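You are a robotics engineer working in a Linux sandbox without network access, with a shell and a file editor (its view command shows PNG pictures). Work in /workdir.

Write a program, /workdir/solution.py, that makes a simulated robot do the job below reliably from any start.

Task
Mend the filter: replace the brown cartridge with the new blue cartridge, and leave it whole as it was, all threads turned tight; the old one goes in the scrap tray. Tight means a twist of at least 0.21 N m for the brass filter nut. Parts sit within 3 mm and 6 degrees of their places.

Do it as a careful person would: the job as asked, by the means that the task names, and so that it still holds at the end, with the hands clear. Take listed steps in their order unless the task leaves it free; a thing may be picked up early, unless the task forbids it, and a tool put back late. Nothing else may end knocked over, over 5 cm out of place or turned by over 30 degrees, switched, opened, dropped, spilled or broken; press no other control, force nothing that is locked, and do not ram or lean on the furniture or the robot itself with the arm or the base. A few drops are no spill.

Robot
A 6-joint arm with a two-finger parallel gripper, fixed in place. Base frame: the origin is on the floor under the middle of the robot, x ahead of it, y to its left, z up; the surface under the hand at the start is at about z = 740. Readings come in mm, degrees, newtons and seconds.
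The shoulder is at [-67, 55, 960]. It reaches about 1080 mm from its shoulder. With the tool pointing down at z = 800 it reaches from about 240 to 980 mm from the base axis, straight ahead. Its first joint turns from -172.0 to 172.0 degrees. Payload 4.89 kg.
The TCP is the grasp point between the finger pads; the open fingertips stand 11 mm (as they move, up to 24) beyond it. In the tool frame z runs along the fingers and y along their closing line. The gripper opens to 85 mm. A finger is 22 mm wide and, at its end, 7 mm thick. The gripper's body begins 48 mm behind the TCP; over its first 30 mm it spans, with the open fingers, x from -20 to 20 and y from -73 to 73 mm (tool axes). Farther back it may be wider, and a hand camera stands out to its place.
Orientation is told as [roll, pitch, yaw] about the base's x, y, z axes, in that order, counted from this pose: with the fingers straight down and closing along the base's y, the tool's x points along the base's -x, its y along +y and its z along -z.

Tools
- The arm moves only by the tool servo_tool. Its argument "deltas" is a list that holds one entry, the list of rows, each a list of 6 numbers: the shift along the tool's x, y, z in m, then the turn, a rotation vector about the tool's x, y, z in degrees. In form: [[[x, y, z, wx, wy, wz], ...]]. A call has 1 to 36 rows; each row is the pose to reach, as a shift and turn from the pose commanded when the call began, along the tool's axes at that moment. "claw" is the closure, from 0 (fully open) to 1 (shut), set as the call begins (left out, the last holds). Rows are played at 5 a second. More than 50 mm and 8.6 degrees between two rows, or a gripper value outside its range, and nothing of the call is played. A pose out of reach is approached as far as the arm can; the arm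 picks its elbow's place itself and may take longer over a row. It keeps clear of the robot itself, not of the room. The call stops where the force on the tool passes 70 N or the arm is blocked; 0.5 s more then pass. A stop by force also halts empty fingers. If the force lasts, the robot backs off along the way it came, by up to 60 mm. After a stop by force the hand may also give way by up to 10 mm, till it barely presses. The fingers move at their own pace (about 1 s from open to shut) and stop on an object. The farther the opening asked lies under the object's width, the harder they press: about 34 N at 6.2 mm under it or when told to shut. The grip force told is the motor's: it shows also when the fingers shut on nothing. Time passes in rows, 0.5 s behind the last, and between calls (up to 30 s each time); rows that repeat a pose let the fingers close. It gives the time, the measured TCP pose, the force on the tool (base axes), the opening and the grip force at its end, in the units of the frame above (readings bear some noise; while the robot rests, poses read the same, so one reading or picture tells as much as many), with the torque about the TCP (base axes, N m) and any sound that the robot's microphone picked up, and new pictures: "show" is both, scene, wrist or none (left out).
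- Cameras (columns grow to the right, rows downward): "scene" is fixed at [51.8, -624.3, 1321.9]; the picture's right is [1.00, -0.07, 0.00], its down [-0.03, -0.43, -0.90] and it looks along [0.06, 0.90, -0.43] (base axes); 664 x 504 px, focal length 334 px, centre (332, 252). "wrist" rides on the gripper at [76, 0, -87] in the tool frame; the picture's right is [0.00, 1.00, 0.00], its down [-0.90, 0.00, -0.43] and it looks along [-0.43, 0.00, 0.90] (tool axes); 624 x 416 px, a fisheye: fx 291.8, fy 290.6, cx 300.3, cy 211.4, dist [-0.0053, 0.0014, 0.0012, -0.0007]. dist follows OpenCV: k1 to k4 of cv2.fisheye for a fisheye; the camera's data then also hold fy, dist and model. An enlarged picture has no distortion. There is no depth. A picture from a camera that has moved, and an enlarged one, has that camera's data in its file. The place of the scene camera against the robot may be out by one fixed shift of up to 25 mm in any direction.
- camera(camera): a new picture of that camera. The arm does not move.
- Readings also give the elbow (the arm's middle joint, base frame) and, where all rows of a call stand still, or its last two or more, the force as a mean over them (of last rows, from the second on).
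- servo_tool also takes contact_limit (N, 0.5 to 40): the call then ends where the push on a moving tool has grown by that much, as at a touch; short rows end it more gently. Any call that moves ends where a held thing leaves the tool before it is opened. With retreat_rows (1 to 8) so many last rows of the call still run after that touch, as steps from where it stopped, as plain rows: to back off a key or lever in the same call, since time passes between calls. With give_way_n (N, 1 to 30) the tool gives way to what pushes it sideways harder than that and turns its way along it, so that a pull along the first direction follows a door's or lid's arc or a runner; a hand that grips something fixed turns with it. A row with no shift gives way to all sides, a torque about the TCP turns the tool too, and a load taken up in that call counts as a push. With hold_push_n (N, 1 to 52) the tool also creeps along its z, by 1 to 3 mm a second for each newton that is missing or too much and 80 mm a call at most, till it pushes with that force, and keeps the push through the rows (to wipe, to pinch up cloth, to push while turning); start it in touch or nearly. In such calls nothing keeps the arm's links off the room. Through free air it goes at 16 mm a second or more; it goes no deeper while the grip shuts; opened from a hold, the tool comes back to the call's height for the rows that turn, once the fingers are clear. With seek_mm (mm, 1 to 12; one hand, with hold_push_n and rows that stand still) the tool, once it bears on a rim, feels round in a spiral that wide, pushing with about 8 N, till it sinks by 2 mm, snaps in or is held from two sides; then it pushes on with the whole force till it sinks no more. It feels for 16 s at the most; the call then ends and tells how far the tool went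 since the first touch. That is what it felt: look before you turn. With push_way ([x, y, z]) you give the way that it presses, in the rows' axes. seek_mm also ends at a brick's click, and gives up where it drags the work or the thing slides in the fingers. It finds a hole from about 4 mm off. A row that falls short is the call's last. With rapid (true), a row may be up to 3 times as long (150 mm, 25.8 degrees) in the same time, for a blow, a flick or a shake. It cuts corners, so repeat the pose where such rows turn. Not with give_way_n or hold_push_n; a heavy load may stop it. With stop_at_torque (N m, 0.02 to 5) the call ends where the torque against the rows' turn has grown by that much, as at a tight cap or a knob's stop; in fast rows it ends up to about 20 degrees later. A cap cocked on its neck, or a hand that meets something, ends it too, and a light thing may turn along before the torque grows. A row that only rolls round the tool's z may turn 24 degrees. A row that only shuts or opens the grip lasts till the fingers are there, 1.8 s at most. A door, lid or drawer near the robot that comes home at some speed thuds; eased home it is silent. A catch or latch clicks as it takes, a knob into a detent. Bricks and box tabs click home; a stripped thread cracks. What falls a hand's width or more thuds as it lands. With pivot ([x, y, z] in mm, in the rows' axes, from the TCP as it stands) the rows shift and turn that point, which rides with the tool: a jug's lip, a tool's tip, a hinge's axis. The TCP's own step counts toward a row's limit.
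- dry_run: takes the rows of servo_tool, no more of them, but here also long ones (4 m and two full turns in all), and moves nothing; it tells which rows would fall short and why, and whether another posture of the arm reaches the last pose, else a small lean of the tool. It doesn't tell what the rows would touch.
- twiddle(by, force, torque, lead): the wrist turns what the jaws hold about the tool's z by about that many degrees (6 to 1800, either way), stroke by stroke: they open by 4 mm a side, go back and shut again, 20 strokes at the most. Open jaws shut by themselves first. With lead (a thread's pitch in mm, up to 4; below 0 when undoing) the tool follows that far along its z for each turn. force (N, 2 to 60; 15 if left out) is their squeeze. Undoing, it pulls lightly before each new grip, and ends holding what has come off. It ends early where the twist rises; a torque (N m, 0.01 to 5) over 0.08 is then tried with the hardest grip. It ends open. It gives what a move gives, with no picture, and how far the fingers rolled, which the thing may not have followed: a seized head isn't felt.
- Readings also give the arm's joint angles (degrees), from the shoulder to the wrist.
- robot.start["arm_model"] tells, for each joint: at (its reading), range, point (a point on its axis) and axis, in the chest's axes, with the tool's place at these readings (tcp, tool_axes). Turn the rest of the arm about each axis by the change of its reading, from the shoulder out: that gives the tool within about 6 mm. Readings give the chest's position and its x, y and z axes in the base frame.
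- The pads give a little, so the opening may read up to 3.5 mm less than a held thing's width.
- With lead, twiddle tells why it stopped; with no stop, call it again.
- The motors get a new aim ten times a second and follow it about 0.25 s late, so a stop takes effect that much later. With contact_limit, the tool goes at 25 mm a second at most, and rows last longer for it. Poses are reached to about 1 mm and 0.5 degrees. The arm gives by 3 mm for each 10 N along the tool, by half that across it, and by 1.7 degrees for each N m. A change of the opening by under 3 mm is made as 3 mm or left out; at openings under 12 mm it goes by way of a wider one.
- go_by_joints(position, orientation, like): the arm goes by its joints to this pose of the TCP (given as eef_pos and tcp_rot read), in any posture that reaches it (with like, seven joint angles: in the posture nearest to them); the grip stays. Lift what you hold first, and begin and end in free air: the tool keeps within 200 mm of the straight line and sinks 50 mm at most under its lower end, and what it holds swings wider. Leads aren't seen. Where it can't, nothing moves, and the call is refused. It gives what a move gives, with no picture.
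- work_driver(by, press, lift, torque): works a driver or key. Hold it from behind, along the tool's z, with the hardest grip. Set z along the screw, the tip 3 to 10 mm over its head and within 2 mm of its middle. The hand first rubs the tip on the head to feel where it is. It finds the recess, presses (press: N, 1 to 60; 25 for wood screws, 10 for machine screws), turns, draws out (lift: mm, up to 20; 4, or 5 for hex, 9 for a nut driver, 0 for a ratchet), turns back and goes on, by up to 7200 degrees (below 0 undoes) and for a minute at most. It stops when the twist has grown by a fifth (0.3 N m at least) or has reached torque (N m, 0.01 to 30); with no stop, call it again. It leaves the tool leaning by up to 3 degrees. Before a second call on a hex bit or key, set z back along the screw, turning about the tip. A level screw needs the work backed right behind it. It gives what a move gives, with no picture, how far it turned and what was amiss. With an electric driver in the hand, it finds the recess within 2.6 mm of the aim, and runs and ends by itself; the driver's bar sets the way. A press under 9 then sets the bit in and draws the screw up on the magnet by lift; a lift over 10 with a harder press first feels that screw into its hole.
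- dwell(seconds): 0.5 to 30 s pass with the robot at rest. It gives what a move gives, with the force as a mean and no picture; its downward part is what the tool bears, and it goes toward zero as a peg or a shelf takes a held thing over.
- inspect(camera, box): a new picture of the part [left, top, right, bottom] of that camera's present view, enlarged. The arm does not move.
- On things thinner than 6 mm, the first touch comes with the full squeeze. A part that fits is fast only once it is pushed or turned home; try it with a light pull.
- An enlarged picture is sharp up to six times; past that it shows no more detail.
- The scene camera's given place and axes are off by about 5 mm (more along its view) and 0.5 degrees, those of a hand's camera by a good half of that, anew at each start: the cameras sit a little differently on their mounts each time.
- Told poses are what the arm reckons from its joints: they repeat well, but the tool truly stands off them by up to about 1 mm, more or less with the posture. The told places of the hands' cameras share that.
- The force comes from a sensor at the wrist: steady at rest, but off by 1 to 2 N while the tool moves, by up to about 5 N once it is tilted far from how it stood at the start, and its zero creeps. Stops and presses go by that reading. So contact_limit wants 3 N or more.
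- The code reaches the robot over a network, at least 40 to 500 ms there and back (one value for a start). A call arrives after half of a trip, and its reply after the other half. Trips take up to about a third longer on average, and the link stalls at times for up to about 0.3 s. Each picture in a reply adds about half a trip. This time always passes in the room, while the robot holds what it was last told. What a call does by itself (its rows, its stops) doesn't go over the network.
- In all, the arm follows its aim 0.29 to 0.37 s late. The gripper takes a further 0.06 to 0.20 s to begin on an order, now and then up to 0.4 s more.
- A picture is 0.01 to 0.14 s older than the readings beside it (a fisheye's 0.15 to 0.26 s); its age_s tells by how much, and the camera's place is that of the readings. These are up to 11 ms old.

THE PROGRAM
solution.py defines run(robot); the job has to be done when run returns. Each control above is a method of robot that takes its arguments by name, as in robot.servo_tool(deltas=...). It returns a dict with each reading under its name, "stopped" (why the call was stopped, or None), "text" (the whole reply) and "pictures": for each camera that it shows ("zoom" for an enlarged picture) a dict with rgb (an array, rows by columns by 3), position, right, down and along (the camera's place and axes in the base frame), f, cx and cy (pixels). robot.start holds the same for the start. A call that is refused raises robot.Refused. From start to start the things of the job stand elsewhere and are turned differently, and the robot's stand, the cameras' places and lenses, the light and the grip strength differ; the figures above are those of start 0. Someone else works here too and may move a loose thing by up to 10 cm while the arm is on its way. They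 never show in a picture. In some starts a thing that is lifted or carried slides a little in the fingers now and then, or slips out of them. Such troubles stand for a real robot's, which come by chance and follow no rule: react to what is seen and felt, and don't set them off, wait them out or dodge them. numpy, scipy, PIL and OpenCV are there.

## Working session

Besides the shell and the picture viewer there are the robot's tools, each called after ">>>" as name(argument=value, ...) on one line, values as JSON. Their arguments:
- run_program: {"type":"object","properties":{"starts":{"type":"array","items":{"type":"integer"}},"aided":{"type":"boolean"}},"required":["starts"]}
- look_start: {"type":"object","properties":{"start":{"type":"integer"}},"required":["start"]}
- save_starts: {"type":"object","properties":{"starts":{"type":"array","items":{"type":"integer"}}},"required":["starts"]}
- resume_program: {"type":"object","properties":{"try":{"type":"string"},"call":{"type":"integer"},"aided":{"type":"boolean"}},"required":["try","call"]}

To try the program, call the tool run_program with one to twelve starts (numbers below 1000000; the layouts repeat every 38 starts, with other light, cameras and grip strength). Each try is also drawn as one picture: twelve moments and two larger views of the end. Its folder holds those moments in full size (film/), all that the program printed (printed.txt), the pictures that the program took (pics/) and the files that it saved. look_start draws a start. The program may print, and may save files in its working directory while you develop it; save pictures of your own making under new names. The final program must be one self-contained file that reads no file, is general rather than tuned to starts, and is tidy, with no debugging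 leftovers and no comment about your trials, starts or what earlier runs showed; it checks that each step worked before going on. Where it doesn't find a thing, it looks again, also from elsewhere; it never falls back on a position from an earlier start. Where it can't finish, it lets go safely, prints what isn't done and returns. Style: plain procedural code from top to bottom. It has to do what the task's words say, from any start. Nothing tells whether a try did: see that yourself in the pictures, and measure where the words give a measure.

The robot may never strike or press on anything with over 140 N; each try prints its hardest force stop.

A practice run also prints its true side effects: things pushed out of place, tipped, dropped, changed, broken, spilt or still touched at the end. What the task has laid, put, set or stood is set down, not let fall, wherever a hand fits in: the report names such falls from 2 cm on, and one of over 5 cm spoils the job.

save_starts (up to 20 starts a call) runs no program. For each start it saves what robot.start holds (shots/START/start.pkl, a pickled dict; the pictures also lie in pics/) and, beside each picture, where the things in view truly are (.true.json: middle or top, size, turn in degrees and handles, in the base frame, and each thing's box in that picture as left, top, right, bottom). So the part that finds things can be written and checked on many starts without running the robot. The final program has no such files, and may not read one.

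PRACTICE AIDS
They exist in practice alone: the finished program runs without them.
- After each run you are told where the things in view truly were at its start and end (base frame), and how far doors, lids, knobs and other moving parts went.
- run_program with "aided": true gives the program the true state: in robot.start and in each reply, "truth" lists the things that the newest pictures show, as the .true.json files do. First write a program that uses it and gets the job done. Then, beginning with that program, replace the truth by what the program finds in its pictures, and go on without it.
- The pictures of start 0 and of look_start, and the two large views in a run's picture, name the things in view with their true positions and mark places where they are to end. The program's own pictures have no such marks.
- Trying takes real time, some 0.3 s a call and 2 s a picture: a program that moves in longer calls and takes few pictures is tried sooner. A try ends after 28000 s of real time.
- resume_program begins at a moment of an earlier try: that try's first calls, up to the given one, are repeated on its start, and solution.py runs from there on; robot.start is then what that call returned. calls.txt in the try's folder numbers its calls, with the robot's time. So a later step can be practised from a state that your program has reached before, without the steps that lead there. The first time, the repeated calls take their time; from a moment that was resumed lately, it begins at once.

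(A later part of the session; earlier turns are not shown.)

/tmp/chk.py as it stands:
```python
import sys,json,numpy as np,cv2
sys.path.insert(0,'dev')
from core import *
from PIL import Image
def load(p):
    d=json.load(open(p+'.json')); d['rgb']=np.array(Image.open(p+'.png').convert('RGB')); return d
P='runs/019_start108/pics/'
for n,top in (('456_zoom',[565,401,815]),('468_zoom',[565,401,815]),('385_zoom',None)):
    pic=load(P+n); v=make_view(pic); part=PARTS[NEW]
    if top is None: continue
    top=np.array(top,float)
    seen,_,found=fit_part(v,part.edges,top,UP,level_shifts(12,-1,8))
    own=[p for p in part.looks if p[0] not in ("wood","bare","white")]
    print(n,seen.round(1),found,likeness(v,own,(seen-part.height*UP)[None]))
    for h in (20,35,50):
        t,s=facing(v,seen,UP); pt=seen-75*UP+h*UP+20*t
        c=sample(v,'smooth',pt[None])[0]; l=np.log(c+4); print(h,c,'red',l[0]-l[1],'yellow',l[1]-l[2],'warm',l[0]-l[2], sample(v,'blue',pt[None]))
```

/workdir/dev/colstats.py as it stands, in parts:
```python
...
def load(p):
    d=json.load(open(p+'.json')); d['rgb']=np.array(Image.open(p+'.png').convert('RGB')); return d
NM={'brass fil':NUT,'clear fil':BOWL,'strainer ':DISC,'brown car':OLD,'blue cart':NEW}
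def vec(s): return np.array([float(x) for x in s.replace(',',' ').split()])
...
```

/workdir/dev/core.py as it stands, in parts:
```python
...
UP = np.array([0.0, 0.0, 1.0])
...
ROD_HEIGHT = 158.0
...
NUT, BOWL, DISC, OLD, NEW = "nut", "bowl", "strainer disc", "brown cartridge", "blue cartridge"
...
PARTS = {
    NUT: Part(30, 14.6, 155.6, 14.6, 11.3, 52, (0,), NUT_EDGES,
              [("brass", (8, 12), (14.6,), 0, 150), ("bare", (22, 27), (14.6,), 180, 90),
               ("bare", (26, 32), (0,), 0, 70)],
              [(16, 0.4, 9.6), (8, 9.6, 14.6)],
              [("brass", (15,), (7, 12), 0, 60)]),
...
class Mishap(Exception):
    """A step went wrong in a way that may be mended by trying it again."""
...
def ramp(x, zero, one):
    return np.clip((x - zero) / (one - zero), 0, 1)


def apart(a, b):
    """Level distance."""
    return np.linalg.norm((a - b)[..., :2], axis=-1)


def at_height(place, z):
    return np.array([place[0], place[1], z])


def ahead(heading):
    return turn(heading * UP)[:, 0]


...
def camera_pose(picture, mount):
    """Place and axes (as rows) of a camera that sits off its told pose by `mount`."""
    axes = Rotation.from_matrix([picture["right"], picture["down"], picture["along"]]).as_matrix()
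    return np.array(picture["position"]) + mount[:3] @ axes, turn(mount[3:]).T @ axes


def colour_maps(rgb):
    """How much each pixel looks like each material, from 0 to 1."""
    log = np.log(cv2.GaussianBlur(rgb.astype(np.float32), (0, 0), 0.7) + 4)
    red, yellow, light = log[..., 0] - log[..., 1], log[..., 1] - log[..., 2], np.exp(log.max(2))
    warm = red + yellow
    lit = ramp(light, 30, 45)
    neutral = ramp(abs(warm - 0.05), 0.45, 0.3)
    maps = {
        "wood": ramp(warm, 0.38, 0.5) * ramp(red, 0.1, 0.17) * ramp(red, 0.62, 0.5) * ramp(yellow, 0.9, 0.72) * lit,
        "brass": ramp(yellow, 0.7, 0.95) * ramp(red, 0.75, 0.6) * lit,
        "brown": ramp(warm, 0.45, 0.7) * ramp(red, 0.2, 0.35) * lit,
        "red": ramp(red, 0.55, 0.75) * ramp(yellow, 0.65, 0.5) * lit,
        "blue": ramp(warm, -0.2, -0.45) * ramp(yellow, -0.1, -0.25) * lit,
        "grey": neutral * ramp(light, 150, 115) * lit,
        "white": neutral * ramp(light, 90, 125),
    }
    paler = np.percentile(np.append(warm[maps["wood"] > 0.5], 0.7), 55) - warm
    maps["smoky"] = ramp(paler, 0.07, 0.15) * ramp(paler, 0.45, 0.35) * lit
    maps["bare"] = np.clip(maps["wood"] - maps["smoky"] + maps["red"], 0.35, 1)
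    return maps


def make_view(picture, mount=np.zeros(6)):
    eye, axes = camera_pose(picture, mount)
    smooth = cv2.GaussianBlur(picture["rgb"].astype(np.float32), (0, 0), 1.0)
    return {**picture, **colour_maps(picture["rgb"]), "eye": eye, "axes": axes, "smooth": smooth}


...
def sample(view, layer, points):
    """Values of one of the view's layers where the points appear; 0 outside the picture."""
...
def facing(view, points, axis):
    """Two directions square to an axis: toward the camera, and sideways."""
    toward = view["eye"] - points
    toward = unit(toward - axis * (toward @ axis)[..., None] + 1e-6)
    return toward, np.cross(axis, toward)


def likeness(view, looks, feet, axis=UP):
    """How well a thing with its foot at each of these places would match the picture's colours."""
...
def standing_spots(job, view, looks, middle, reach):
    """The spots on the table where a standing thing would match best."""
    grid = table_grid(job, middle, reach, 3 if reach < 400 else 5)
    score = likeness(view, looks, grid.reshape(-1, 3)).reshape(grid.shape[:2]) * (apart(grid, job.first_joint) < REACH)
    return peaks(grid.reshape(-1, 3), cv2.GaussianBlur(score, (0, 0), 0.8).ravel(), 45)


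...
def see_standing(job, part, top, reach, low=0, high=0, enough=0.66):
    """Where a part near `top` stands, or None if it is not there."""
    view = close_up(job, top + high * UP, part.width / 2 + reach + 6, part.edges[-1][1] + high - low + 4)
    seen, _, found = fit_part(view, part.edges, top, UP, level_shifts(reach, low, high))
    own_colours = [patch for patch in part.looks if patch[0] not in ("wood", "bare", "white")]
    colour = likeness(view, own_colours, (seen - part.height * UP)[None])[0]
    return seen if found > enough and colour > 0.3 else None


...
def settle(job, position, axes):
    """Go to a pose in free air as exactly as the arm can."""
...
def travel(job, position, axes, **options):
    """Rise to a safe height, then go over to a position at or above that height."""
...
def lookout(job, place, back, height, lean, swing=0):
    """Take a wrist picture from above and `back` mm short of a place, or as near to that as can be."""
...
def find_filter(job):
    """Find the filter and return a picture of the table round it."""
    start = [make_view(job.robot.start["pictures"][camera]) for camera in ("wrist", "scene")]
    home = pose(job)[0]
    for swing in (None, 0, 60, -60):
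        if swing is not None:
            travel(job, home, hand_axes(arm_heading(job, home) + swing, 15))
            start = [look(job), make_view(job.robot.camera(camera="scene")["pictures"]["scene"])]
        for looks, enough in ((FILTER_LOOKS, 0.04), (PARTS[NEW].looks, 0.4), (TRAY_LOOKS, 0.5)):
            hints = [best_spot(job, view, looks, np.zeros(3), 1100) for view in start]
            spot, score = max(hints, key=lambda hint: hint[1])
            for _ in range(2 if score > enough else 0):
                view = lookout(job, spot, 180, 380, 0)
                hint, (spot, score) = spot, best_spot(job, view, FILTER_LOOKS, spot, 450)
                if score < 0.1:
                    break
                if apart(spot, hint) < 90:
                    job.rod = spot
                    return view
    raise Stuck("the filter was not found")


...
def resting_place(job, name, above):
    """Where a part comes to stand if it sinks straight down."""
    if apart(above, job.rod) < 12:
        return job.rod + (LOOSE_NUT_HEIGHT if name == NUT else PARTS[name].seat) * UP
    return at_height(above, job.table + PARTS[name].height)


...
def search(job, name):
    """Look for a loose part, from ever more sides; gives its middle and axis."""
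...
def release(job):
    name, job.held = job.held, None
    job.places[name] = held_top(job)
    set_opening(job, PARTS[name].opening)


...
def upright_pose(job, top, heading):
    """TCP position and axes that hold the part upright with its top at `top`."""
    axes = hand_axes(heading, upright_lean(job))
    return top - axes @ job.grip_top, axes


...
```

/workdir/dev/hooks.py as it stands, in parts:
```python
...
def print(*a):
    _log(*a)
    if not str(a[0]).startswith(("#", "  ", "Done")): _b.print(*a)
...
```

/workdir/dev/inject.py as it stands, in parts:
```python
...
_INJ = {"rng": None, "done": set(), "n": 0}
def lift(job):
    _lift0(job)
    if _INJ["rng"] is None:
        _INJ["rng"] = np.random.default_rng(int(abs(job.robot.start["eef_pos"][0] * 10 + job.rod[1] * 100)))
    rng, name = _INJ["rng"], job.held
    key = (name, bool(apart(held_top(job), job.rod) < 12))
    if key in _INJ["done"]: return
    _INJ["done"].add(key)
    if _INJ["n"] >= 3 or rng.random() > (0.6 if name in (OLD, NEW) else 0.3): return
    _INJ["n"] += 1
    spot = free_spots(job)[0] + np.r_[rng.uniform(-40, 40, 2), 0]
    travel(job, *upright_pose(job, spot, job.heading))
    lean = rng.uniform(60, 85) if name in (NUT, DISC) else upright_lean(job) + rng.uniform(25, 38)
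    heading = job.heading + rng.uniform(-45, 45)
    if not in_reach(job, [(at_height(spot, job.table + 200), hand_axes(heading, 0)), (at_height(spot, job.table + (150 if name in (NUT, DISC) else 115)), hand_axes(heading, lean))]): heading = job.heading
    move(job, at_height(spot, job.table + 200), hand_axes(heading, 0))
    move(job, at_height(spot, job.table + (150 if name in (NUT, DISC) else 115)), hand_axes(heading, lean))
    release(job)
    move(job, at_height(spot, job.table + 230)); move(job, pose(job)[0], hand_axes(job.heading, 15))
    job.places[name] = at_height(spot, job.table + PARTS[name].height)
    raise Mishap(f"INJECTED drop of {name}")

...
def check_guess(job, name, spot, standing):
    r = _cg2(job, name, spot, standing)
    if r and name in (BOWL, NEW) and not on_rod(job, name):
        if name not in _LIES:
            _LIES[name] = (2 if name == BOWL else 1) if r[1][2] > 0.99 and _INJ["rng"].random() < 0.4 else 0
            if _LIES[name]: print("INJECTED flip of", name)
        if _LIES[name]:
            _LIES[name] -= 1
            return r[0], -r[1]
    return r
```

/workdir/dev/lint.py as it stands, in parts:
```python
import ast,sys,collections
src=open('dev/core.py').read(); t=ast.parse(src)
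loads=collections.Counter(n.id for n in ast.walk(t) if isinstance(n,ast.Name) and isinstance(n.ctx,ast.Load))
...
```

View /tmp/a.png

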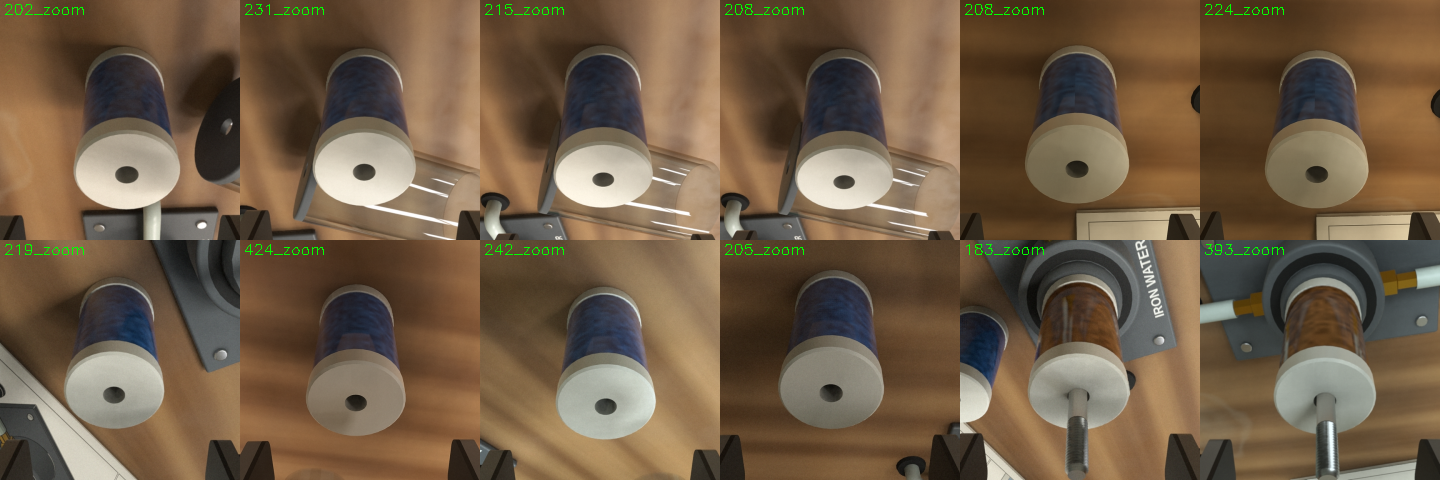

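```bash
cd /workdir && cat > /tmp/px.py <<'EOF'
import sys; sys.path.insert(0,'dev')
from colstats import *
def one2(d):
    out=[]; mount=None
    if not os.path.exists(d+'/log.txt'): return out
    pics=sorted((f[:-4] for f in glob.glob(d+'/pics/*.png') if '/000_' not in f),key=lambda f:int(os.path.basename(f).split('_')[0])); n=-1
    if len(pics)!=len(re.findall(r'#\d+ pic',open(d+'/log.txt').read())): return out
    for l in open(d+'/log.txt'):
        m=re.search(r'CAL mount \[(.*?)\]',l)
        if m: mount=vec(m[1])
        if re.match(r'#(\d+) pic',l): n+=1
        m=re.search(r'FIT (\S+) top \[(.*?)\].*found (\S+).*true (.{9}) \[(.*?)\] tilt (\S+)',l)
        if m and 'see_standing' in m[1] and mount is not None and m[4] in NM:
            name=NM[m[4]]; top=vec(m[2]); c=vec(m[5]); part=PARTS[name]
            if np.linalg.norm(c+part.height/2*UP-top)>4 or float(m[3])<0.66 or name in (NUT,DISC): continue
            pic=load(pics[n]); eye,axes=camera_pose(pic,mount); v={**pic,'eye':eye,'axes':axes,'s':cv2.GaussianBlur(pic['rgb'].astype(np.float32),(0,0),0.7)}
            t,s=facing(v,top,UP)
            def pts(look):
                col,radii,hs,mid,half=look
                r,h,a=(g.reshape(-1,1) for g in np.meshgrid(radii,hs,np.radians(mid+half*np.linspace(-1,1,7))))
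                return top-part.height*UP+r*(np.cos(a)*t+np.sin(a)*s)+h*UP
            for look in part.looks:
                if look[0] in ('blue','brown','white','grey'): out.append((look[0],pics[n],sample(v,'s',pts(look))))
    return out
if __name__=='__main__':
    ds=sorted(d for d in glob.glob('runs/01[0-8]_*'))
    with Pool(2) as P: R=sum(P.map(one2,ds),[])
    pickle.dump(R,open('/tmp/px.pkl','wb'))
EOF
python3 /tmp/px.py; cat > /tmp/px2.py <<'EOF'
import pickle,numpy as np
R=pickle.load(open('/tmp/px.pkl','rb'))
for c in ('blue','brown','white','grey'):
    M=[]
    for k,p,v in R:
        if k!=c: continue
        l=np.log(v+4); M.append([np.median(l[:,0]-l[:,1]),np.median(l[:,1]-l[:,2]),np.median(l[:,0]-l[:,2]),np.median(v.max(1)+4)])
    M=np.array(M); print(c,len(M))
    for i,n in enumerate(('red','yellow','warm','light')): print('   ',n,np.percentile(M[:,i],[0,2,10,50,90,98,100]).round(2))
EOF
python3 /tmp/px2.py
```

```text
blue 171
    red [-0.44 -0.38 -0.32 -0.2  -0.08 -0.    0.04]
    yellow [-0.46 -0.44 -0.4  -0.34 -0.26 -0.17 -0.13]
    warm [-0.87 -0.78 -0.68 -0.55 -0.35 -0.19 -0.06]
    light [ 50.97  52.57  60.19  89.82 111.32 122.96 142.13]
brown 131
    red [0.3  0.35 0.38 0.45 0.69 0.75 0.92]
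    yellow [0.25 0.34 0.37 0.63 0.78 0.86 0.94]
    warm [0.57 0.69 0.76 1.01 1.45 1.61 1.73]
    light [ 57.5   65.63  72.81  88.39 111.63 120.42 126.94]
white 302
    red [-0.05 -0.03  0.    0.04  0.1   0.11  0.13]
    yellow [0.02 0.03 0.06 0.11 0.16 0.21 0.27]
    warm [0.01 0.02 0.07 0.15 0.24 0.33 0.37]
    light [ 86.11 104.45 123.98 160.79 199.39 224.67 255.69]
grey 268
    red [-0.09 -0.08 -0.04  0.02  0.07  0.08  0.33]
    yellow [-0.05 -0.03  0.    0.06  0.1   0.15  0.4 ]
    warm [-0.09 -0.08 -0.03  0.07  0.16  0.19  0.73]
    light [ 47.87  51.1   56.47  72.1   90.   104.31 126.  ]
```

```bash
cd /workdir && python3 - <<'EOF'
p='dev/core.py'; s=open(p).read()
a='"blue": ramp(warm, -0.2, -0.45) * ramp(yellow, -0.1, -0.25) * lit,'
assert a in s
s=s.replace(a,'"blue": ramp(warm, -0.02, -0.27) * ramp(yellow, -0.08, -0.2) * lit,')
a="return seen if found > enough and colour > 0.3 else None"
assert a in s
s=s.replace(a,"return seen if found > enough and colour > np.interp(found, (0.8, 0.95), (0.3, 0.1)) else None")
open(p,'w').write(s)
EOF
python3 /tmp/chk.py | grep zoom; python3 dev/colstats.py | grep -A3 "^blue\|^brown"
cat > dev/bluereg.py <<'EOF'
import sys; sys.path.insert(0,'dev')
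from colstats import *
import core, core_v3
from types import SimpleNamespace
def one3(d):
    out=[]; mount=np.zeros(6); rod=None
    if not os.path.exists(d+'/log.txt'): return out
    txt=open(d+'/log.txt').read()
    pics=sorted((f[:-4] for f in glob.glob(d+'/pics/*.png') if '/000_' not in f),key=lambda f:int(os.path.basename(f).split('_')[0])); n=-1
    m=re.search(r'CAL mount \[(.*?)\] rod \[(.*?)\]',txt)
    if not m or len(pics)!=len(re.findall(r'#\d+ pic',txt)): return out
    rod=vec(m[2]); job=SimpleNamespace(table=740.,first_joint=np.array([0,0,0.]))
    w=[p for p in pics if p.endswith('wrist')]
    for p in w[:1]+w[1:7:2]:
        pic=load(p); r=[]
        for c in (core_v3,core):
            v=c.make_view(pic,mount); r.append(c.standing_spots(job,v,c.PARTS[NEW].looks,rod,390))
        out.append((p,float(apart(r[0][0][0],r[1][0][0])),float(r[0][0][1]),float(r[1][0][1]),float(r[0][1][1]),float(r[1][1][1])))
    return out
if __name__=='__main__':
    ds=sorted(glob.glob('runs/01[5-8]_*'))
    with Pool(2) as P: R=sum(P.map(one3,ds),[])
    A=np.array([x[1:] for x in R]); print(len(A))
    for i,n in enumerate(('shift','old best','new best','old 2nd','new 2nd')): print(n,np.percentile(A[:,i],[0,5,25,50,75,95,100]).round(2))
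    for x in R:
        if (x[1]>6 and x[3]>0.1) or x[5]>0.15: print(x[0],np.round(x[1:],2))
EOF
time python3 dev/bluereg.py
```

```text
456_zoom [565.3 402.7 817.5] 1.0 [0.63127702]
468_zoom [565.4 402.6 817.6] 1.0 [0.69590902]
brown cartridge 131 colour pct [0.43 0.65 0.73 0.85 0.99] found pct [0.84 0.84 0.9  0.93 0.94]
   others max {'nut': 0.0, 'bowl': 0.69, 'strainer disc': 0.0, 'blue cartridge': 0.0}
    0.43 0.92 runs/017_start42/pics/183_zoom fit_part<see_standing<hover_over<check_guess
    0.63 0.94 runs/016_start37/pics/393_zoom fit_part<see_standing<hover_over<locate
--
blue cartridge 171 colour pct [0.32 0.39 0.61 0.89 0.96] found pct [0.84 0.89 0.92 0.98 0.99]
   others max {'nut': 0.0, 'bowl': 0.73, 'strainer disc': 0.0, 'brown cartridge': 0.0}
    0.32 1.0 runs/013_start6/pics/202_zoom fit_part<see_standing<hover_over<locate
    0.32 1.0 runs/013_start6/pics/210_zoom fit_part<see_standing<hover_over<locate
176
shift [  0.     0.     0.     0.     3.     4.24 697.32]
old best [0.   0.   0.15 0.77 0.95 0.99 0.99]
new best [0.   0.   0.2  0.85 0.97 0.99 1.  ]
old 2nd [0.   0.   0.   0.01 0.03 0.09 0.12]
new 2nd [0.   0.   0.   0.01 0.04 0.12 0.17]
runs/015_start28/pics/167_wrist [4.9223e+02 3.0000e-02 1.9000e-01 1.0000e-02 4.0000e-02]
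runs/017_start33/pics/177_wrist [5.3418e+02 1.1000e-01 2.6000e-01 5.0000e-02 1.3000e-01]
runs/017_start44/pics/204_wrist [4.24 0.73 0.75 0.12 0.17]
real	1m2.072s
user	1m16.414s
sys	0m10.816s
```

```bash
cd /workdir && python3 - <<'EOF'
import re,glob,numpy as np,collections
U=[];S=collections.defaultdict(list);F=collections.defaultdict(list)
for d in sorted(glob.glob('runs/01[3-8]_*')):
    try: t=open(d+'/log.txt').read()
    except: continue
    U+=[float(x) for x in re.findall(r'UNDER (\S+)',t)]
    pre=t.split('CAL mount')[0]
    sp=re.findall(r'SPOT (\w+)/\S+.*\] (\S+)',pre)
    for k in ('brass','blue','red'):
        v=[float(b) for a,b in sp if a==k]
        if v: S[k].append((v[-1],d)); S[k+'_start'].append((max(v[:2]),d))
    for m in re.finditer(r'FIT fit_part<(\w+).*found (\S+)',t): F[m[1]].append(float(m[2]))
U=np.array(sorted(U)); print('UNDER',len(U),'low max',U[U<0.06][-6:],'high min',U[U>=0.06][:6])
for k,v in S.items(): print(k,len(v),sorted(v)[:4])
for k,v in F.items(): print(k,len(v),np.percentile(v,[0,1,2,5,10,50]).round(2))
EOF
cat > /tmp/redchk.py <<'EOF'
import sys; sys.path.insert(0,'dev')
from colstats import *
out=[]
for d in sorted(glob.glob('runs/01[3-8]_*')):
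    if not os.path.exists(d+'/log.txt'): continue
    txt=open(d+'/log.txt').read()
    pics=sorted((f[:-4] for f in glob.glob(d+'/pics/*.png') if '/000_' not in f),key=lambda f:int(os.path.basename(f).split('_')[0])); n=-1
    m=re.search(r'CAL mount \[(.*?)\]',txt)
    if not m or len(pics)!=len(re.findall(r'#\d+ pic',txt)): continue
    mount=vec(m[1]); top=None
    for l in txt.split('\n'):
        if re.match(r'#\d+ pic',l):
            n+=1
            if 'look<discard' in l:
                out.append((round(float(likeness(make_view(load(pics[n]),mount),[("red",(30,38,46),(0,),0,100)],(top-75*UP)[None])[0]),2),pics[n]))
        m=re.search(r'FIT (\S+) top \[(.*?)\]',l)
        if m: top=vec(m[2])
print(len(out),sorted(out)[:6])
EOF
python3 /tmp/redchk.py
```

```text
UNDER 182 low max [0.018 0.019 0.021 0.044 0.047 0.056] high min [0.179 0.203 0.278 0.3   0.323 0.325]
brass 62 [(0.14, 'runs/017_start42'), (0.3, 'runs/016_start37'), (0.37, 'runs/014_start24'), (0.37, 'runs/018_start52')]
brass_start 62 [(0.0, 'runs/014_start19'), (0.0, 'runs/014_start24'), (0.0, 'runs/016_start33'), (0.0, 'runs/017_start33')]
blue 62 [(0.32, 'runs/017_start46'), (0.34, 'runs/013_start14'), (0.36, 'runs/015_start28'), (0.36, 'runs/015_start31')]
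blue_start 62 [(0.3, 'runs/013_start14'), (0.32, 'runs/017_start46'), (0.36, 'runs/015_start28'), (0.36, 'runs/015_start31')]
red 62 [(0.64, 'runs/013_start14'), (0.71, 'runs/015_start28'), (0.71, 'runs/016_start33'), (0.72, 'runs/014_start24')]
red_start 62 [(0.71, 'runs/015_start28'), (0.72, 'runs/014_start24'), (0.73, 'runs/013_start3'), (0.74, 'runs/017_start41')]
measure_filter 310 [0.76 0.88 0.91 0.94 0.94 0.97]
see_standing 1547 [0.   0.   0.06 0.14 0.2  0.98]
see_held 809 [0.83 0.87 0.89 0.92 0.94 0.98]
42 [(0.9, 'runs/016_start16/pics/204_wrist'), (0.9, 'runs/016_start35/pics/380_wrist'), (0.9, 'runs/016_start37/pics/526_wrist'), (0.9, 'runs/017_start42/pics/207_wrist'), (0.9, 'runs/017_start47/pics/207_wrist'), (0.9, 'runs/018_start40/pics/206_wrist')]
```

```bash
cd /workdir && grep -h -A1 -B1 "UNDER 0.0[3-9]\|UNDER 0.[12]" runs/01[3-8]_*/log.txt | grep -v "^#\|^--" | cut -c1-150 | head -20
cat > /tmp/surv.py <<'EOF'
import sys; sys.path.insert(0,'dev')
from colstats import *
import core as c
from types import SimpleNamespace
def one(d):
    w=sorted(f[:-4] for f in glob.glob(d+'/pics/0*_*.png') if '/000_' not in f)
    k=[i for i,p in enumerate(w) if p.endswith('zoom')]
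    if not k or k[0]==0: return []
    p=w[k[0]-1]; pic=load(p); v=c.make_view(pic); job=SimpleNamespace(table=740.,first_joint=np.zeros(3))
    mid=at_height(v['eye'],740)
    f=c.standing_spots(job,v,c.FILTER_LOOKS,mid*1.2,399); b=c.standing_spots(job,v,c.PARTS[NEW].looks,f[0][0],399)
    comp=[float(likeness(v,[l],f[0][0][None])[0]) for l in c.FILTER_LOOKS]
    cb=[float(likeness(v,[l],b[0][0][None])[0]) for l in c.PARTS[NEW].looks]
    return [(p,float(f[0][1]),float(f[1][1]),float(b[0][1]),float(b[1][1]),np.round(comp,2),np.round(cb,2))]
if __name__=='__main__':
    ds=sorted(glob.glob('runs/01[0-9]_*'))
    with Pool(2) as P: R=sum(P.map(one,ds),[])
    print(len(R),'filter 2nd max',max(x[2] for x in R),'blue 2nd max',max(x[4] for x in R))
    for x in sorted(R,key=lambda x:x[1])[:7]: print('F',x[0],round(x[1],2),round(x[2],3),x[5])
    for x in sorted(R,key=lambda x:x[3])[:7]: print('B',x[0],round(x[3],2),round(x[4],3),x[6])
EOF
python3 /tmp/surv.py
```

```text
   UNDER 0.203
   GUESSED (array([-161.13,  724.89,  746.2 ]), array([-0., -0., -1.])) true [-166.0, 727.0, 747.0] 180 21.0
   UNDER 0.278
   GUESSED (array([557.65, 241.48, 747.6 ]), array([-0., -0., -1.])) true [558.0, 241.0, 748.0] 180 -147.0
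   UNDER 0.179
   GUESSED (array([436.93, 172.5 , 746.9 ]), array([-0., -0., -1.])) true [437.0, 173.0, 748.0] 180 -105.0
   UNDER 0.044
   GUESSED None true [481.0, 562.0, 747.0] 180 -140.0
   UNDER 0.056
   GUESSED None true [459.0, 594.0, 747.0] 180 45.0
   UNDER 0.047
   GUESSED None true [459.0, 594.0, 747.0] 180 45.0
79 filter 2nd max 0.041692930722183275 blue 2nd max 0.1513152128450213
F runs/016_start37/pics/009_wrist 0.06 0.002 [0.75 0.09 0.99 1.   1.  ]
F runs/018_start52/pics/023_wrist 0.12 0.003 [0.68 0.21 1.   0.94 1.  ]
F runs/012_start4/pics/015_wrist 0.15 0.003 [0.83 0.33 0.88 0.84 0.91]
F runs/017_start42/pics/004_wrist 0.17 0.003 [0.58 0.46 0.92 0.82 0.98]
F runs/016_start35/pics/009_wrist 0.22 0.003 [0.82 0.43 1.   0.83 0.93]
F runs/013_start5/pics/005_wrist 0.28 0.003 [0.75 0.46 0.99 0.97 0.93]
F runs/017_start43/pics/009_wrist 0.29 0.003 [0.68 0.88 0.97 0.65 0.93]
B runs/017_start46/pics/004_wrist 0.42 0.01 [0.75 0.95 0.65]
B runs/016_start37/pics/009_wrist 0.5 0.013 [0.98 0.57 0.97]
B runs/012_start8/pics/003_wrist 0.53 0.006 [0.8  0.98 0.72]
B runs/013_start9/pics/005_wrist 0.59 0.007 [0.67 0.92 1.  ]
B runs/017_start47/pics/009_wrist 0.63 0.004 [0.92 0.74 1.  ]
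B runs/017_start42/pics/004_wrist 0.65 0.012 [0.95 1.   0.74]
B runs/012_start4/pics/015_wrist 0.65 0.001 [0.95 1.   0.76]
```

```bash
cd /workdir && python3 - <<'EOF'
p='dev/core.py'; s=open(p).read()
a="view = lookout(job, spot, 180, 380, 0)\n"
assert s.count(a)==1
s=s.replace(a,"view = lookout(job, spot, 180, 380, 0, (swing or 0) / 2)\n")
open(p,'w').write(s)
EOF
cat > dev/inject2.py <<'EOF'

_to0 = thread_on
_OVER = set()
def thread_on(job):
    name, part = job.held, PARTS[job.held]
    rng = _INJ["rng"]
    if name not in _OVER and name in (NUT, DISC):
        _OVER.add(name)
        if rng.random() < (0.8 if name == NUT else 0.4):
            top = job.rod + (ROD_HEIGHT + part.height + rng.uniform(4, 12)) * UP + rng.uniform(1.5, 3.5) * ahead(rng.uniform(0, 360))
            travel(job, *upright_pose(job, top, job.heading))
            settle(job, *upright_pose(job, top, job.heading))
            release(job)
            job.places[name] = resting_place(job, name, top)
            raise Mishap(f"INJECTED drop of {name} over the rod")
    _to0(job)
EOF
sed 's/_INJ\["n"\] >= 3/_INJ["n"] >= 1/; s/random() < 0.4 else 0/random() < 0.15 else 0/' dev/inject.py > /tmp/inj.py; cat dev/core.py dev/hooks.py /tmp/inj.py dev/inject2.py > solution.py; python3 -c "import runpy; runpy.run_path('solution.py')"
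```

```text
(no output)
```

>>> run_program(starts=[60,61,62,63,64,65,66,67,68,69,70,108], aided=true)

```text
start 60: the program ran to its end; ended at 663 s after 523 calls; force stops 0; side effects: none; picture: runs/020_start60/film.png
truly, at the start (base frame, mm): blue cartridge middle [492.0, 502.0, 777.0], turned 85.0 degrees; strainer disc middle [590.0, 590.0, 867.0], turned -45.0 degrees; clear filter bowl middle [590.0, 590.0, 828.0], turned -45.0 degrees; brass filter nut middle [590.0, 590.0, 888.0], turned -45.0 degrees; brown cartridge middle [590.0, 590.0, 822.0], turned -45.0 degrees; scrap top [838.0, 343.0, 744.0], turned -45.0 degrees
truly, at the end (base frame, mm): blue cartridge middle [590.0, 590.0, 822.0], turned 79.0 degrees; clear filter bowl middle [591.0, 590.0, 828.0], turned -58.0 degrees; brass filter nut middle [613.0, 590.0, 896.0], turned -81.0 degrees; brown cartridge middle [839.0, 342.0, 781.0], turned -68.0 degrees; scrap top [838.0, 343.0, 744.0], turned -45.0 degrees; leaflet middle [742.0, 721.0, 873.0], turned -41.0 degrees; scrap tray middle [838.0, 343.0, 752.0], turned -45.0 degrees
INJECTED flip of blue cartridge
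The blue cartridge has fallen over.
Trying again: INJECTED drop of blue cartridge.
Trying again: INJECTED drop of nut over the rod.
Stopped: the nut was not found within reach. Not done: screw the nut tight.

start 61: the program ran to its end; ended at 775 s after 471 calls; force stops 0; side effects: none; picture: runs/020_start61/film.png
truly, at the start (base frame, mm): blue cartridge middle [610.0, 609.0, 777.0], turned -177.0 degrees; strainer disc middle [484.0, 696.0, 867.0], turned -45.0 degrees; clear filter bowl middle [484.0, 696.0, 828.0], turned -45.0 degrees; brass filter nut middle [484.0, 696.0, 888.0], turned -45.0 degrees; brown cartridge middle [484.0, 696.0, 822.0], turned -45.0 degrees; scrap top [732.0, 449.0, 744.0], turned -45.0 degrees
truly, at the end (base frame, mm): blue cartridge middle [484.0, 696.0, 822.0], turned 179.0 degrees; clear filter bowl middle [485.0, 696.0, 828.0], turned -35.0 degrees; brass filter nut middle [484.0, 696.0, 888.0], turned 72.0 degrees; brown cartridge middle [732.0, 448.0, 781.0], turned -70.0 degrees; scrap top [732.0, 449.0, 744.0], turned -45.0 degrees; leaflet middle [622.0, 884.0, 873.0], turned -55.0 degrees; scrap tray middle [732.0, 449.0, 752.0], turned -45.0 degrees
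Trying again: INJECTED drop of nut.
The nut has fallen over.
The nut has fallen over.
Trying again: INJECTED drop of nut over the rod.
The nut is down and took 0.39 N m.
The filter is mended.

start 62: the program ran to its end; ended at 894 s after 668 calls; force stops 0; side effects: none; picture: runs/020_start62/film.png
truly, at the start (base frame, mm): blue cartridge middle [670.0, 0.0, 777.0], turned 92.0 degrees; strainer disc middle [785.0, 50.0, 867.0], turned -90.0 degrees; clear filter bowl middle [785.0, 50.0, 828.0], turned -90.0 degrees; brass filter nut middle [785.0, 50.0, 888.0], turned -90.0 degrees; brown cartridge middle [785.0, 50.0, 822.0], turned -90.0 degrees; scrap top [785.0, -300.0, 744.0], turned -90.0 degrees
truly, at the end (base frame, mm): blue cartridge middle [784.0, 50.0, 822.0], turned 98.0 degrees; strainer disc middle [785.0, 50.0, 867.0], turned -48.0 degrees; clear filter bowl middle [786.0, 50.0, 828.0], turned -68.0 degrees; brass filter nut middle [772.0, 35.0, 896.0], turned -23.0 degrees; brown cartridge middle [786.0, -302.0, 781.0], turned -89.0 degrees; scrap top [785.0, -300.0, 744.0], turned -90.0 degrees; leaflet middle [1016.0, 34.0, 873.0], turned -80.0 degrees; scrap tray middle [785.0, -300.0, 752.0], turned -90.0 degrees
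Trying again: INJECTED drop of nut.
The nut has fallen over.
The nut has fallen over.
Trying again: the strainer disc slipped out of the fingers.
Trying again: the brown cartridge slipped out of the fingers.
Trying again: INJECTED drop of strainer disc over the rod.
Trying again: INJECTED drop of nut over the rod.
Stopped: the nut was not found within reach. Not done: screw the nut tight.

start 63: the program ran to its end; ended at 598 s after 376 calls; force stops 0; side effects: none; picture: runs/020_start63/film.png
truly, at the start (base frame, mm): blue cartridge middle [458.0, -485.0, 777.0], turned 32.0 degrees; strainer disc middle [626.0, -485.0, 867.0], turned -135.0 degrees; clear filter bowl middle [626.0, -485.0, 828.0], turned -135.0 degrees; brass filter nut middle [626.0, -485.0, 888.0], turned -135.0 degrees; brown cartridge middle [626.0, -485.0, 822.0], turned -135.0 degrees; scrap top [378.0, -732.0, 744.0], turned -135.0 degrees
truly, at the end (base frame, mm): blue cartridge middle [626.0, -485.0, 822.0], turned 47.0 degrees; clear filter bowl middle [626.0, -484.0, 828.0], turned -154.0 degrees; brass filter nut middle [626.0, -485.0, 888.0], turned 112.0 degrees; brown cartridge middle [379.0, -734.0, 781.0], turned -160.0 degrees; scrap top [378.0, -732.0, 744.0], turned -135.0 degrees; leaflet middle [947.0, -490.0, 873.0], turned -146.0 degrees; scrap tray middle [378.0, -732.0, 752.0], turned -135.0 degrees
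Trying again: INJECTED drop of strainer disc over the rod.
The nut is down and took 0.40 N m.
The filter is mended.

start 64: the program ran to its end; ended at 920 s after 574 calls; force stops 0; side effects: none; picture: runs/020_start64/film.png
truly, at the start (base frame, mm): blue cartridge middle [600.0, 348.0, 777.0], turned 13.0 degrees; strainer disc middle [520.0, 520.0, 867.0], turned -45.0 degrees; clear filter bowl middle [520.0, 520.0, 828.0], turned -45.0 degrees; brass filter nut middle [520.0, 520.0, 888.0], turned -45.0 degrees; brown cartridge middle [520.0, 520.0, 822.0], turned -45.0 degrees; scrap top [767.0, 272.0, 744.0], turned -45.0 degrees
truly, at the end (base frame, mm): blue cartridge middle [519.0, 520.0, 822.0], turned 28.0 degrees; strainer disc middle [520.0, 520.0, 867.0], turned -3.0 degrees; clear filter bowl middle [519.0, 520.0, 828.0], turned -34.0 degrees; brass filter nut middle [520.0, 520.0, 888.0], turned 24.0 degrees; brown cartridge middle [766.0, 271.0, 781.0], turned -72.0 degrees; scrap top [767.0, 272.0, 744.0], turned -45.0 degrees; leaflet middle [604.0, 737.0, 873.0], turned -49.0 degrees; scrap tray middle [767.0, 272.0, 752.0], turned -45.0 degrees
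Trying again: INJECTED drop of strainer disc.
The strainer disc has fallen over.
The strainer disc has fallen over.
The strainer disc has fallen over.
Trying again: the hand met something over the strainer disc.
The strainer disc has fallen over.
The strainer disc has fallen over.
INJECTED flip of bowl
The bowl has fallen over.
Trying again: the hand met something over the bowl.
The bowl has fallen over.
Trying again: the hand met something over the bowl.
Trying again: INJECTED drop of nut over the rod.
The nut is down and took 0.45 N m.
The filter is mended.

start 65: the program ran to its end; ended at 637 s after 454 calls; force stops 0; side effects: none; picture: runs/020_start65/film.png
truly, at the start (base frame, mm): blue cartridge middle [822.0, 566.0, 777.0], turned -70.0 degrees; strainer disc middle [626.0, 626.0, 867.0], turned -45.0 degrees; clear filter bowl middle [626.0, 626.0, 828.0], turned -45.0 degrees; brass filter nut middle [626.0, 626.0, 888.0], turned -45.0 degrees; brown cartridge middle [626.0, 626.0, 822.0], turned -45.0 degrees; scrap top [798.0, 385.0, 744.0], turned 95.0 degrees
truly, at the end (base frame, mm): blue cartridge middle [625.0, 625.0, 822.0], turned -60.0 degrees; strainer disc middle [626.0, 626.0, 867.0], turned -23.0 degrees; clear filter bowl middle [626.0, 626.0, 828.0], turned -38.0 degrees; brass filter nut middle [657.0, 716.0, 747.0], turned -47.0 degrees; brown cartridge middle [798.0, 384.0, 781.0], turned -66.0 degrees; scrap top [798.0, 385.0, 744.0], turned 95.0 degrees; leaflet middle [693.0, 906.0, 873.0], turned -64.0 degrees; scrap tray middle [798.0, 385.0, 752.0], turned 95.0 degrees
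Trying again: INJECTED drop of bowl.
Trying again: INJECTED drop of nut over the rod.
Stopped: the nut was not found within reach. Not done: screw the nut tight.

start 66: the program ran to its end; ended at 596 s after 379 calls; force stops 0; side effects: wf strainer on the floor; picture: runs/020_start66/film.png
truly, at the start (base frame, mm): blue cartridge middle [514.0, 413.0, 777.0], turned -67.0 degrees; strainer disc middle [555.0, 626.0, 867.0], turned -45.0 degrees; clear filter bowl middle [555.0, 626.0, 828.0], turned -45.0 degrees; brass filter nut middle [555.0, 626.0, 888.0], turned -45.0 degrees; brown cartridge middle [555.0, 626.0, 822.0], turned -45.0 degrees; scrap top [727.0, 479.0, 744.0], turned -3.0 degrees
truly, at the end (base frame, mm): blue cartridge middle [555.0, 626.0, 822.0], turned -55.0 degrees; clear filter bowl middle [280.0, 714.0, 792.0], turned -45.0 degrees; brass filter nut middle [390.0, 585.0, 747.0], turned -120.0 degrees; brown cartridge middle [727.0, 479.0, 781.0], turned -60.0 degrees; scrap top [727.0, 479.0, 744.0], turned -3.0 degrees; leaflet middle [580.0, 860.0, 873.0], turned -46.0 degrees; scrap tray middle [727.0, 479.0, 752.0], turned -3.0 degrees
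Trying again: INJECTED drop of nut.
The nut has fallen over.
The nut has fallen over.
Trying again: INJECTED drop of strainer disc over the rod.
Stopped: the strainer disc was not found within reach. Not done: refit the strainer disc; refit the bowl; screw the nut tight.

start 67: the program ran to its end; ended at 1122 s after 587 calls; force stops 0; side effects: none; picture: runs/020_start67/film.png
truly, at the start (base frame, mm): blue cartridge middle [750.0, 559.0, 777.0], turned -2.0 degrees; strainer disc middle [626.0, 626.0, 867.0], turned -45.0 degrees; clear filter bowl middle [626.0, 626.0, 828.0], turned -45.0 degrees; brass filter nut middle [626.0, 626.0, 888.0], turned -45.0 degrees; brown cartridge middle [626.0, 626.0, 822.0], turned -45.0 degrees; scrap top [767.0, 361.0, 744.0], turned 46.0 degrees; scrap tray middle [767.0, 361.0, 752.0], turned 46.0 degrees
truly, at the end (base frame, mm): blue cartridge middle [625.0, 626.0, 822.0], turned 6.0 degrees; strainer disc middle [626.0, 626.0, 867.0], turned -64.0 degrees; clear filter bowl middle [625.0, 626.0, 828.0], turned 167.0 degrees; brass filter nut middle [626.0, 626.0, 888.0], turned 46.0 degrees; brown cartridge middle [768.0, 360.0, 781.0], turned -66.0 degrees; scrap top [767.0, 361.0, 744.0], turned 46.0 degrees; leaflet middle [806.0, 789.0, 873.0], turned -46.0 degrees; scrap tray middle [767.0, 361.0, 752.0], turned 46.0 degrees
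Trying again: the nut slipped out of the fingers.
Trying again: INJECTED drop of bowl.
The bowl has fallen over.
Trying again: the bowl slipped out of the fingers.
The bowl has fallen over.
The bowl has fallen over.
Trying again: the strainer disc slipped out of the fingers.
Trying again: the nut slipped out of the fingers.
The nut is down and took 0.31 N m.
The filter is mended.

start 68: the program ran to its end; ended at 721 s after 434 calls; force stops 0; side effects: none; picture: runs/020_start68/film.png
truly, at the start (base frame, mm): blue cartridge middle [627.0, -162.0, 777.0], turned 170.0 degrees; strainer disc middle [835.0, 50.0, 867.0], turned -90.0 degrees; clear filter bowl middle [835.0, 50.0, 828.0], turned -90.0 degrees; brass filter nut middle [835.0, 50.0, 888.0], turned -90.0 degrees; brown cartridge middle [835.0, 50.0, 822.0], turned -90.0 degrees; scrap top [835.0, -300.0, 744.0], turned -90.0 degrees
truly, at the end (base frame, mm): blue cartridge middle [835.0, 50.0, 822.0], turned -169.0 degrees; strainer disc middle [835.0, 50.0, 867.0], turned -91.0 degrees; clear filter bowl middle [835.0, 50.0, 828.0], turned -41.0 degrees; brass filter nut middle [835.0, 50.0, 888.0], turned 174.0 degrees; brown cartridge middle [835.0, -302.0, 781.0], turned -109.0 degrees; scrap top [835.0, -300.0, 744.0], turned -90.0 degrees; leaflet middle [1034.0, 40.0, 873.0], turned -99.0 degrees; scrap tray middle [835.0, -300.0, 752.0], turned -90.0 degrees
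Trying again: INJECTED drop of bowl.
Trying again: INJECTED drop of strainer disc over the rod.
Trying again: the bowl slipped out of the fingers.
Trying again: the bowl slipped out of the fingers.
The nut is down and took 0.33 N m.
The filter is mended.

start 69: the program ran to its end; ended at 806 s after 535 calls; force stops 0; side effects: none; picture: runs/020_start69/film.png
truly, at the start (base frame, mm): blue cartridge middle [480.0, 467.0, 777.0], turned 123.0 degrees; strainer disc middle [484.0, 696.0, 867.0], turned -45.0 degrees; clear filter bowl middle [484.0, 696.0, 828.0], turned -45.0 degrees; brass filter nut middle [484.0, 696.0, 888.0], turned -45.0 degrees; brown cartridge middle [484.0, 696.0, 822.0], turned -45.0 degrees; scrap top [732.0, 449.0, 744.0], turned -45.0 degrees
truly, at the end (base frame, mm): blue cartridge middle [484.0, 695.0, 822.0], turned 136.0 degrees; clear filter bowl middle [485.0, 696.0, 828.0], turned -49.0 degrees; brass filter nut middle [484.0, 696.0, 888.0], turned 21.0 degrees; brown cartridge middle [733.0, 448.0, 781.0], turned -70.0 degrees; scrap top [732.0, 449.0, 744.0], turned -45.0 degrees; leaflet middle [589.0, 1020.0, 873.0], turned -47.0 degrees; scrap tray middle [732.0, 449.0, 752.0], turned -45.0 degrees
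Trying again: the arm would be in its own way.
The strainer disc has fallen over.
The strainer disc has fallen over.
The strainer disc has fallen over.
INJECTED flip of blue cartridge
The blue cartridge has fallen over.
Trying again: INJECTED drop of nut over the rod.
The nut is down and took 0.35 N m.
The filter is mended.

start 70: the program ran to its end; ended at 1158 s after 684 calls; force stops 0; side effects: none; picture: runs/020_start70/film.png
truly, at the start (base frame, mm): blue cartridge middle [660.0, 693.0, 777.0], turned -63.0 degrees; strainer disc middle [484.0, 696.0, 867.0], turned -45.0 degrees; clear filter bowl middle [484.0, 696.0, 828.0], turned -45.0 degrees; brass filter nut middle [484.0, 696.0, 888.0], turned -45.0 degrees; brown cartridge middle [484.0, 696.0, 822.0], turned -45.0 degrees; scrap top [732.0, 449.0, 744.0], turned -45.0 degrees
truly, at the end (base frame, mm): blue cartridge middle [484.0, 697.0, 822.0], turned -55.0 degrees; strainer disc middle [485.0, 696.0, 867.0], turned -86.0 degrees; clear filter bowl middle [484.0, 697.0, 828.0], turned -38.0 degrees; brass filter nut middle [484.0, 696.0, 888.0], turned -34.0 degrees; brown cartridge middle [733.0, 447.0, 781.0], turned -70.0 degrees; scrap top [732.0, 449.0, 744.0], turned -45.0 degrees; leaflet middle [551.0, 1022.0, 873.0], turned -33.0 degrees; scrap tray middle [732.0, 449.0, 752.0], turned -45.0 degrees
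Trying again: the strainer disc slipped out of the fingers.
Trying again: INJECTED drop of nut over the rod.
The nut has fallen over.
The nut has fallen over.
The nut has fallen over.
Trying again: the nut slipped out of the fingers.
The nut has fallen over.
The nut has fallen over.
The nut has fallen over.
The nut has fallen over.
The nut is down and took 0.40 N m.
The filter is mended.

start 108: the program ran to its end; ended at 1045 s after 624 calls; force stops 0; side effects: none; picture: runs/020_start108/film.png
truly, at the start (base frame, mm): blue cartridge middle [660.0, 693.0, 777.0], turned -63.0 degrees; strainer disc middle [484.0, 696.0, 867.0], turned -45.0 degrees; clear filter bowl middle [484.0, 696.0, 828.0], turned -45.0 degrees; brass filter nut middle [484.0, 696.0, 888.0], turned -45.0 degrees; brown cartridge middle [484.0, 696.0, 822.0], turned -45.0 degrees; scrap top [732.0, 449.0, 744.0], turned -45.0 degrees
truly, at the end (base frame, mm): blue cartridge middle [484.0, 696.0, 822.0], turned -55.0 degrees; clear filter bowl middle [485.0, 696.0, 828.0], turned -55.0 degrees; brass filter nut middle [484.0, 696.0, 888.0], turned -67.0 degrees; brown cartridge middle [734.0, 448.0, 781.0], turned -18.0 degrees; scrap top [732.0, 449.0, 744.0], turned -45.0 degrees; leaflet middle [551.0, 1022.0, 873.0], turned -33.0 degrees; scrap tray middle [732.0, 449.0, 752.0], turned -45.0 degrees
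Trying again: INJECTED drop of brown cartridge.
Trying again: INJECTED drop of nut over the rod.
The nut has fallen over.
The nut has fallen over.
The nut has fallen over.
The nut has fallen over.
The nut has fallen over.
The nut has fallen over.
Trying again: the nut slipped out of the fingers.
The nut is down and took 0.33 N m.
The filter is mended.
```

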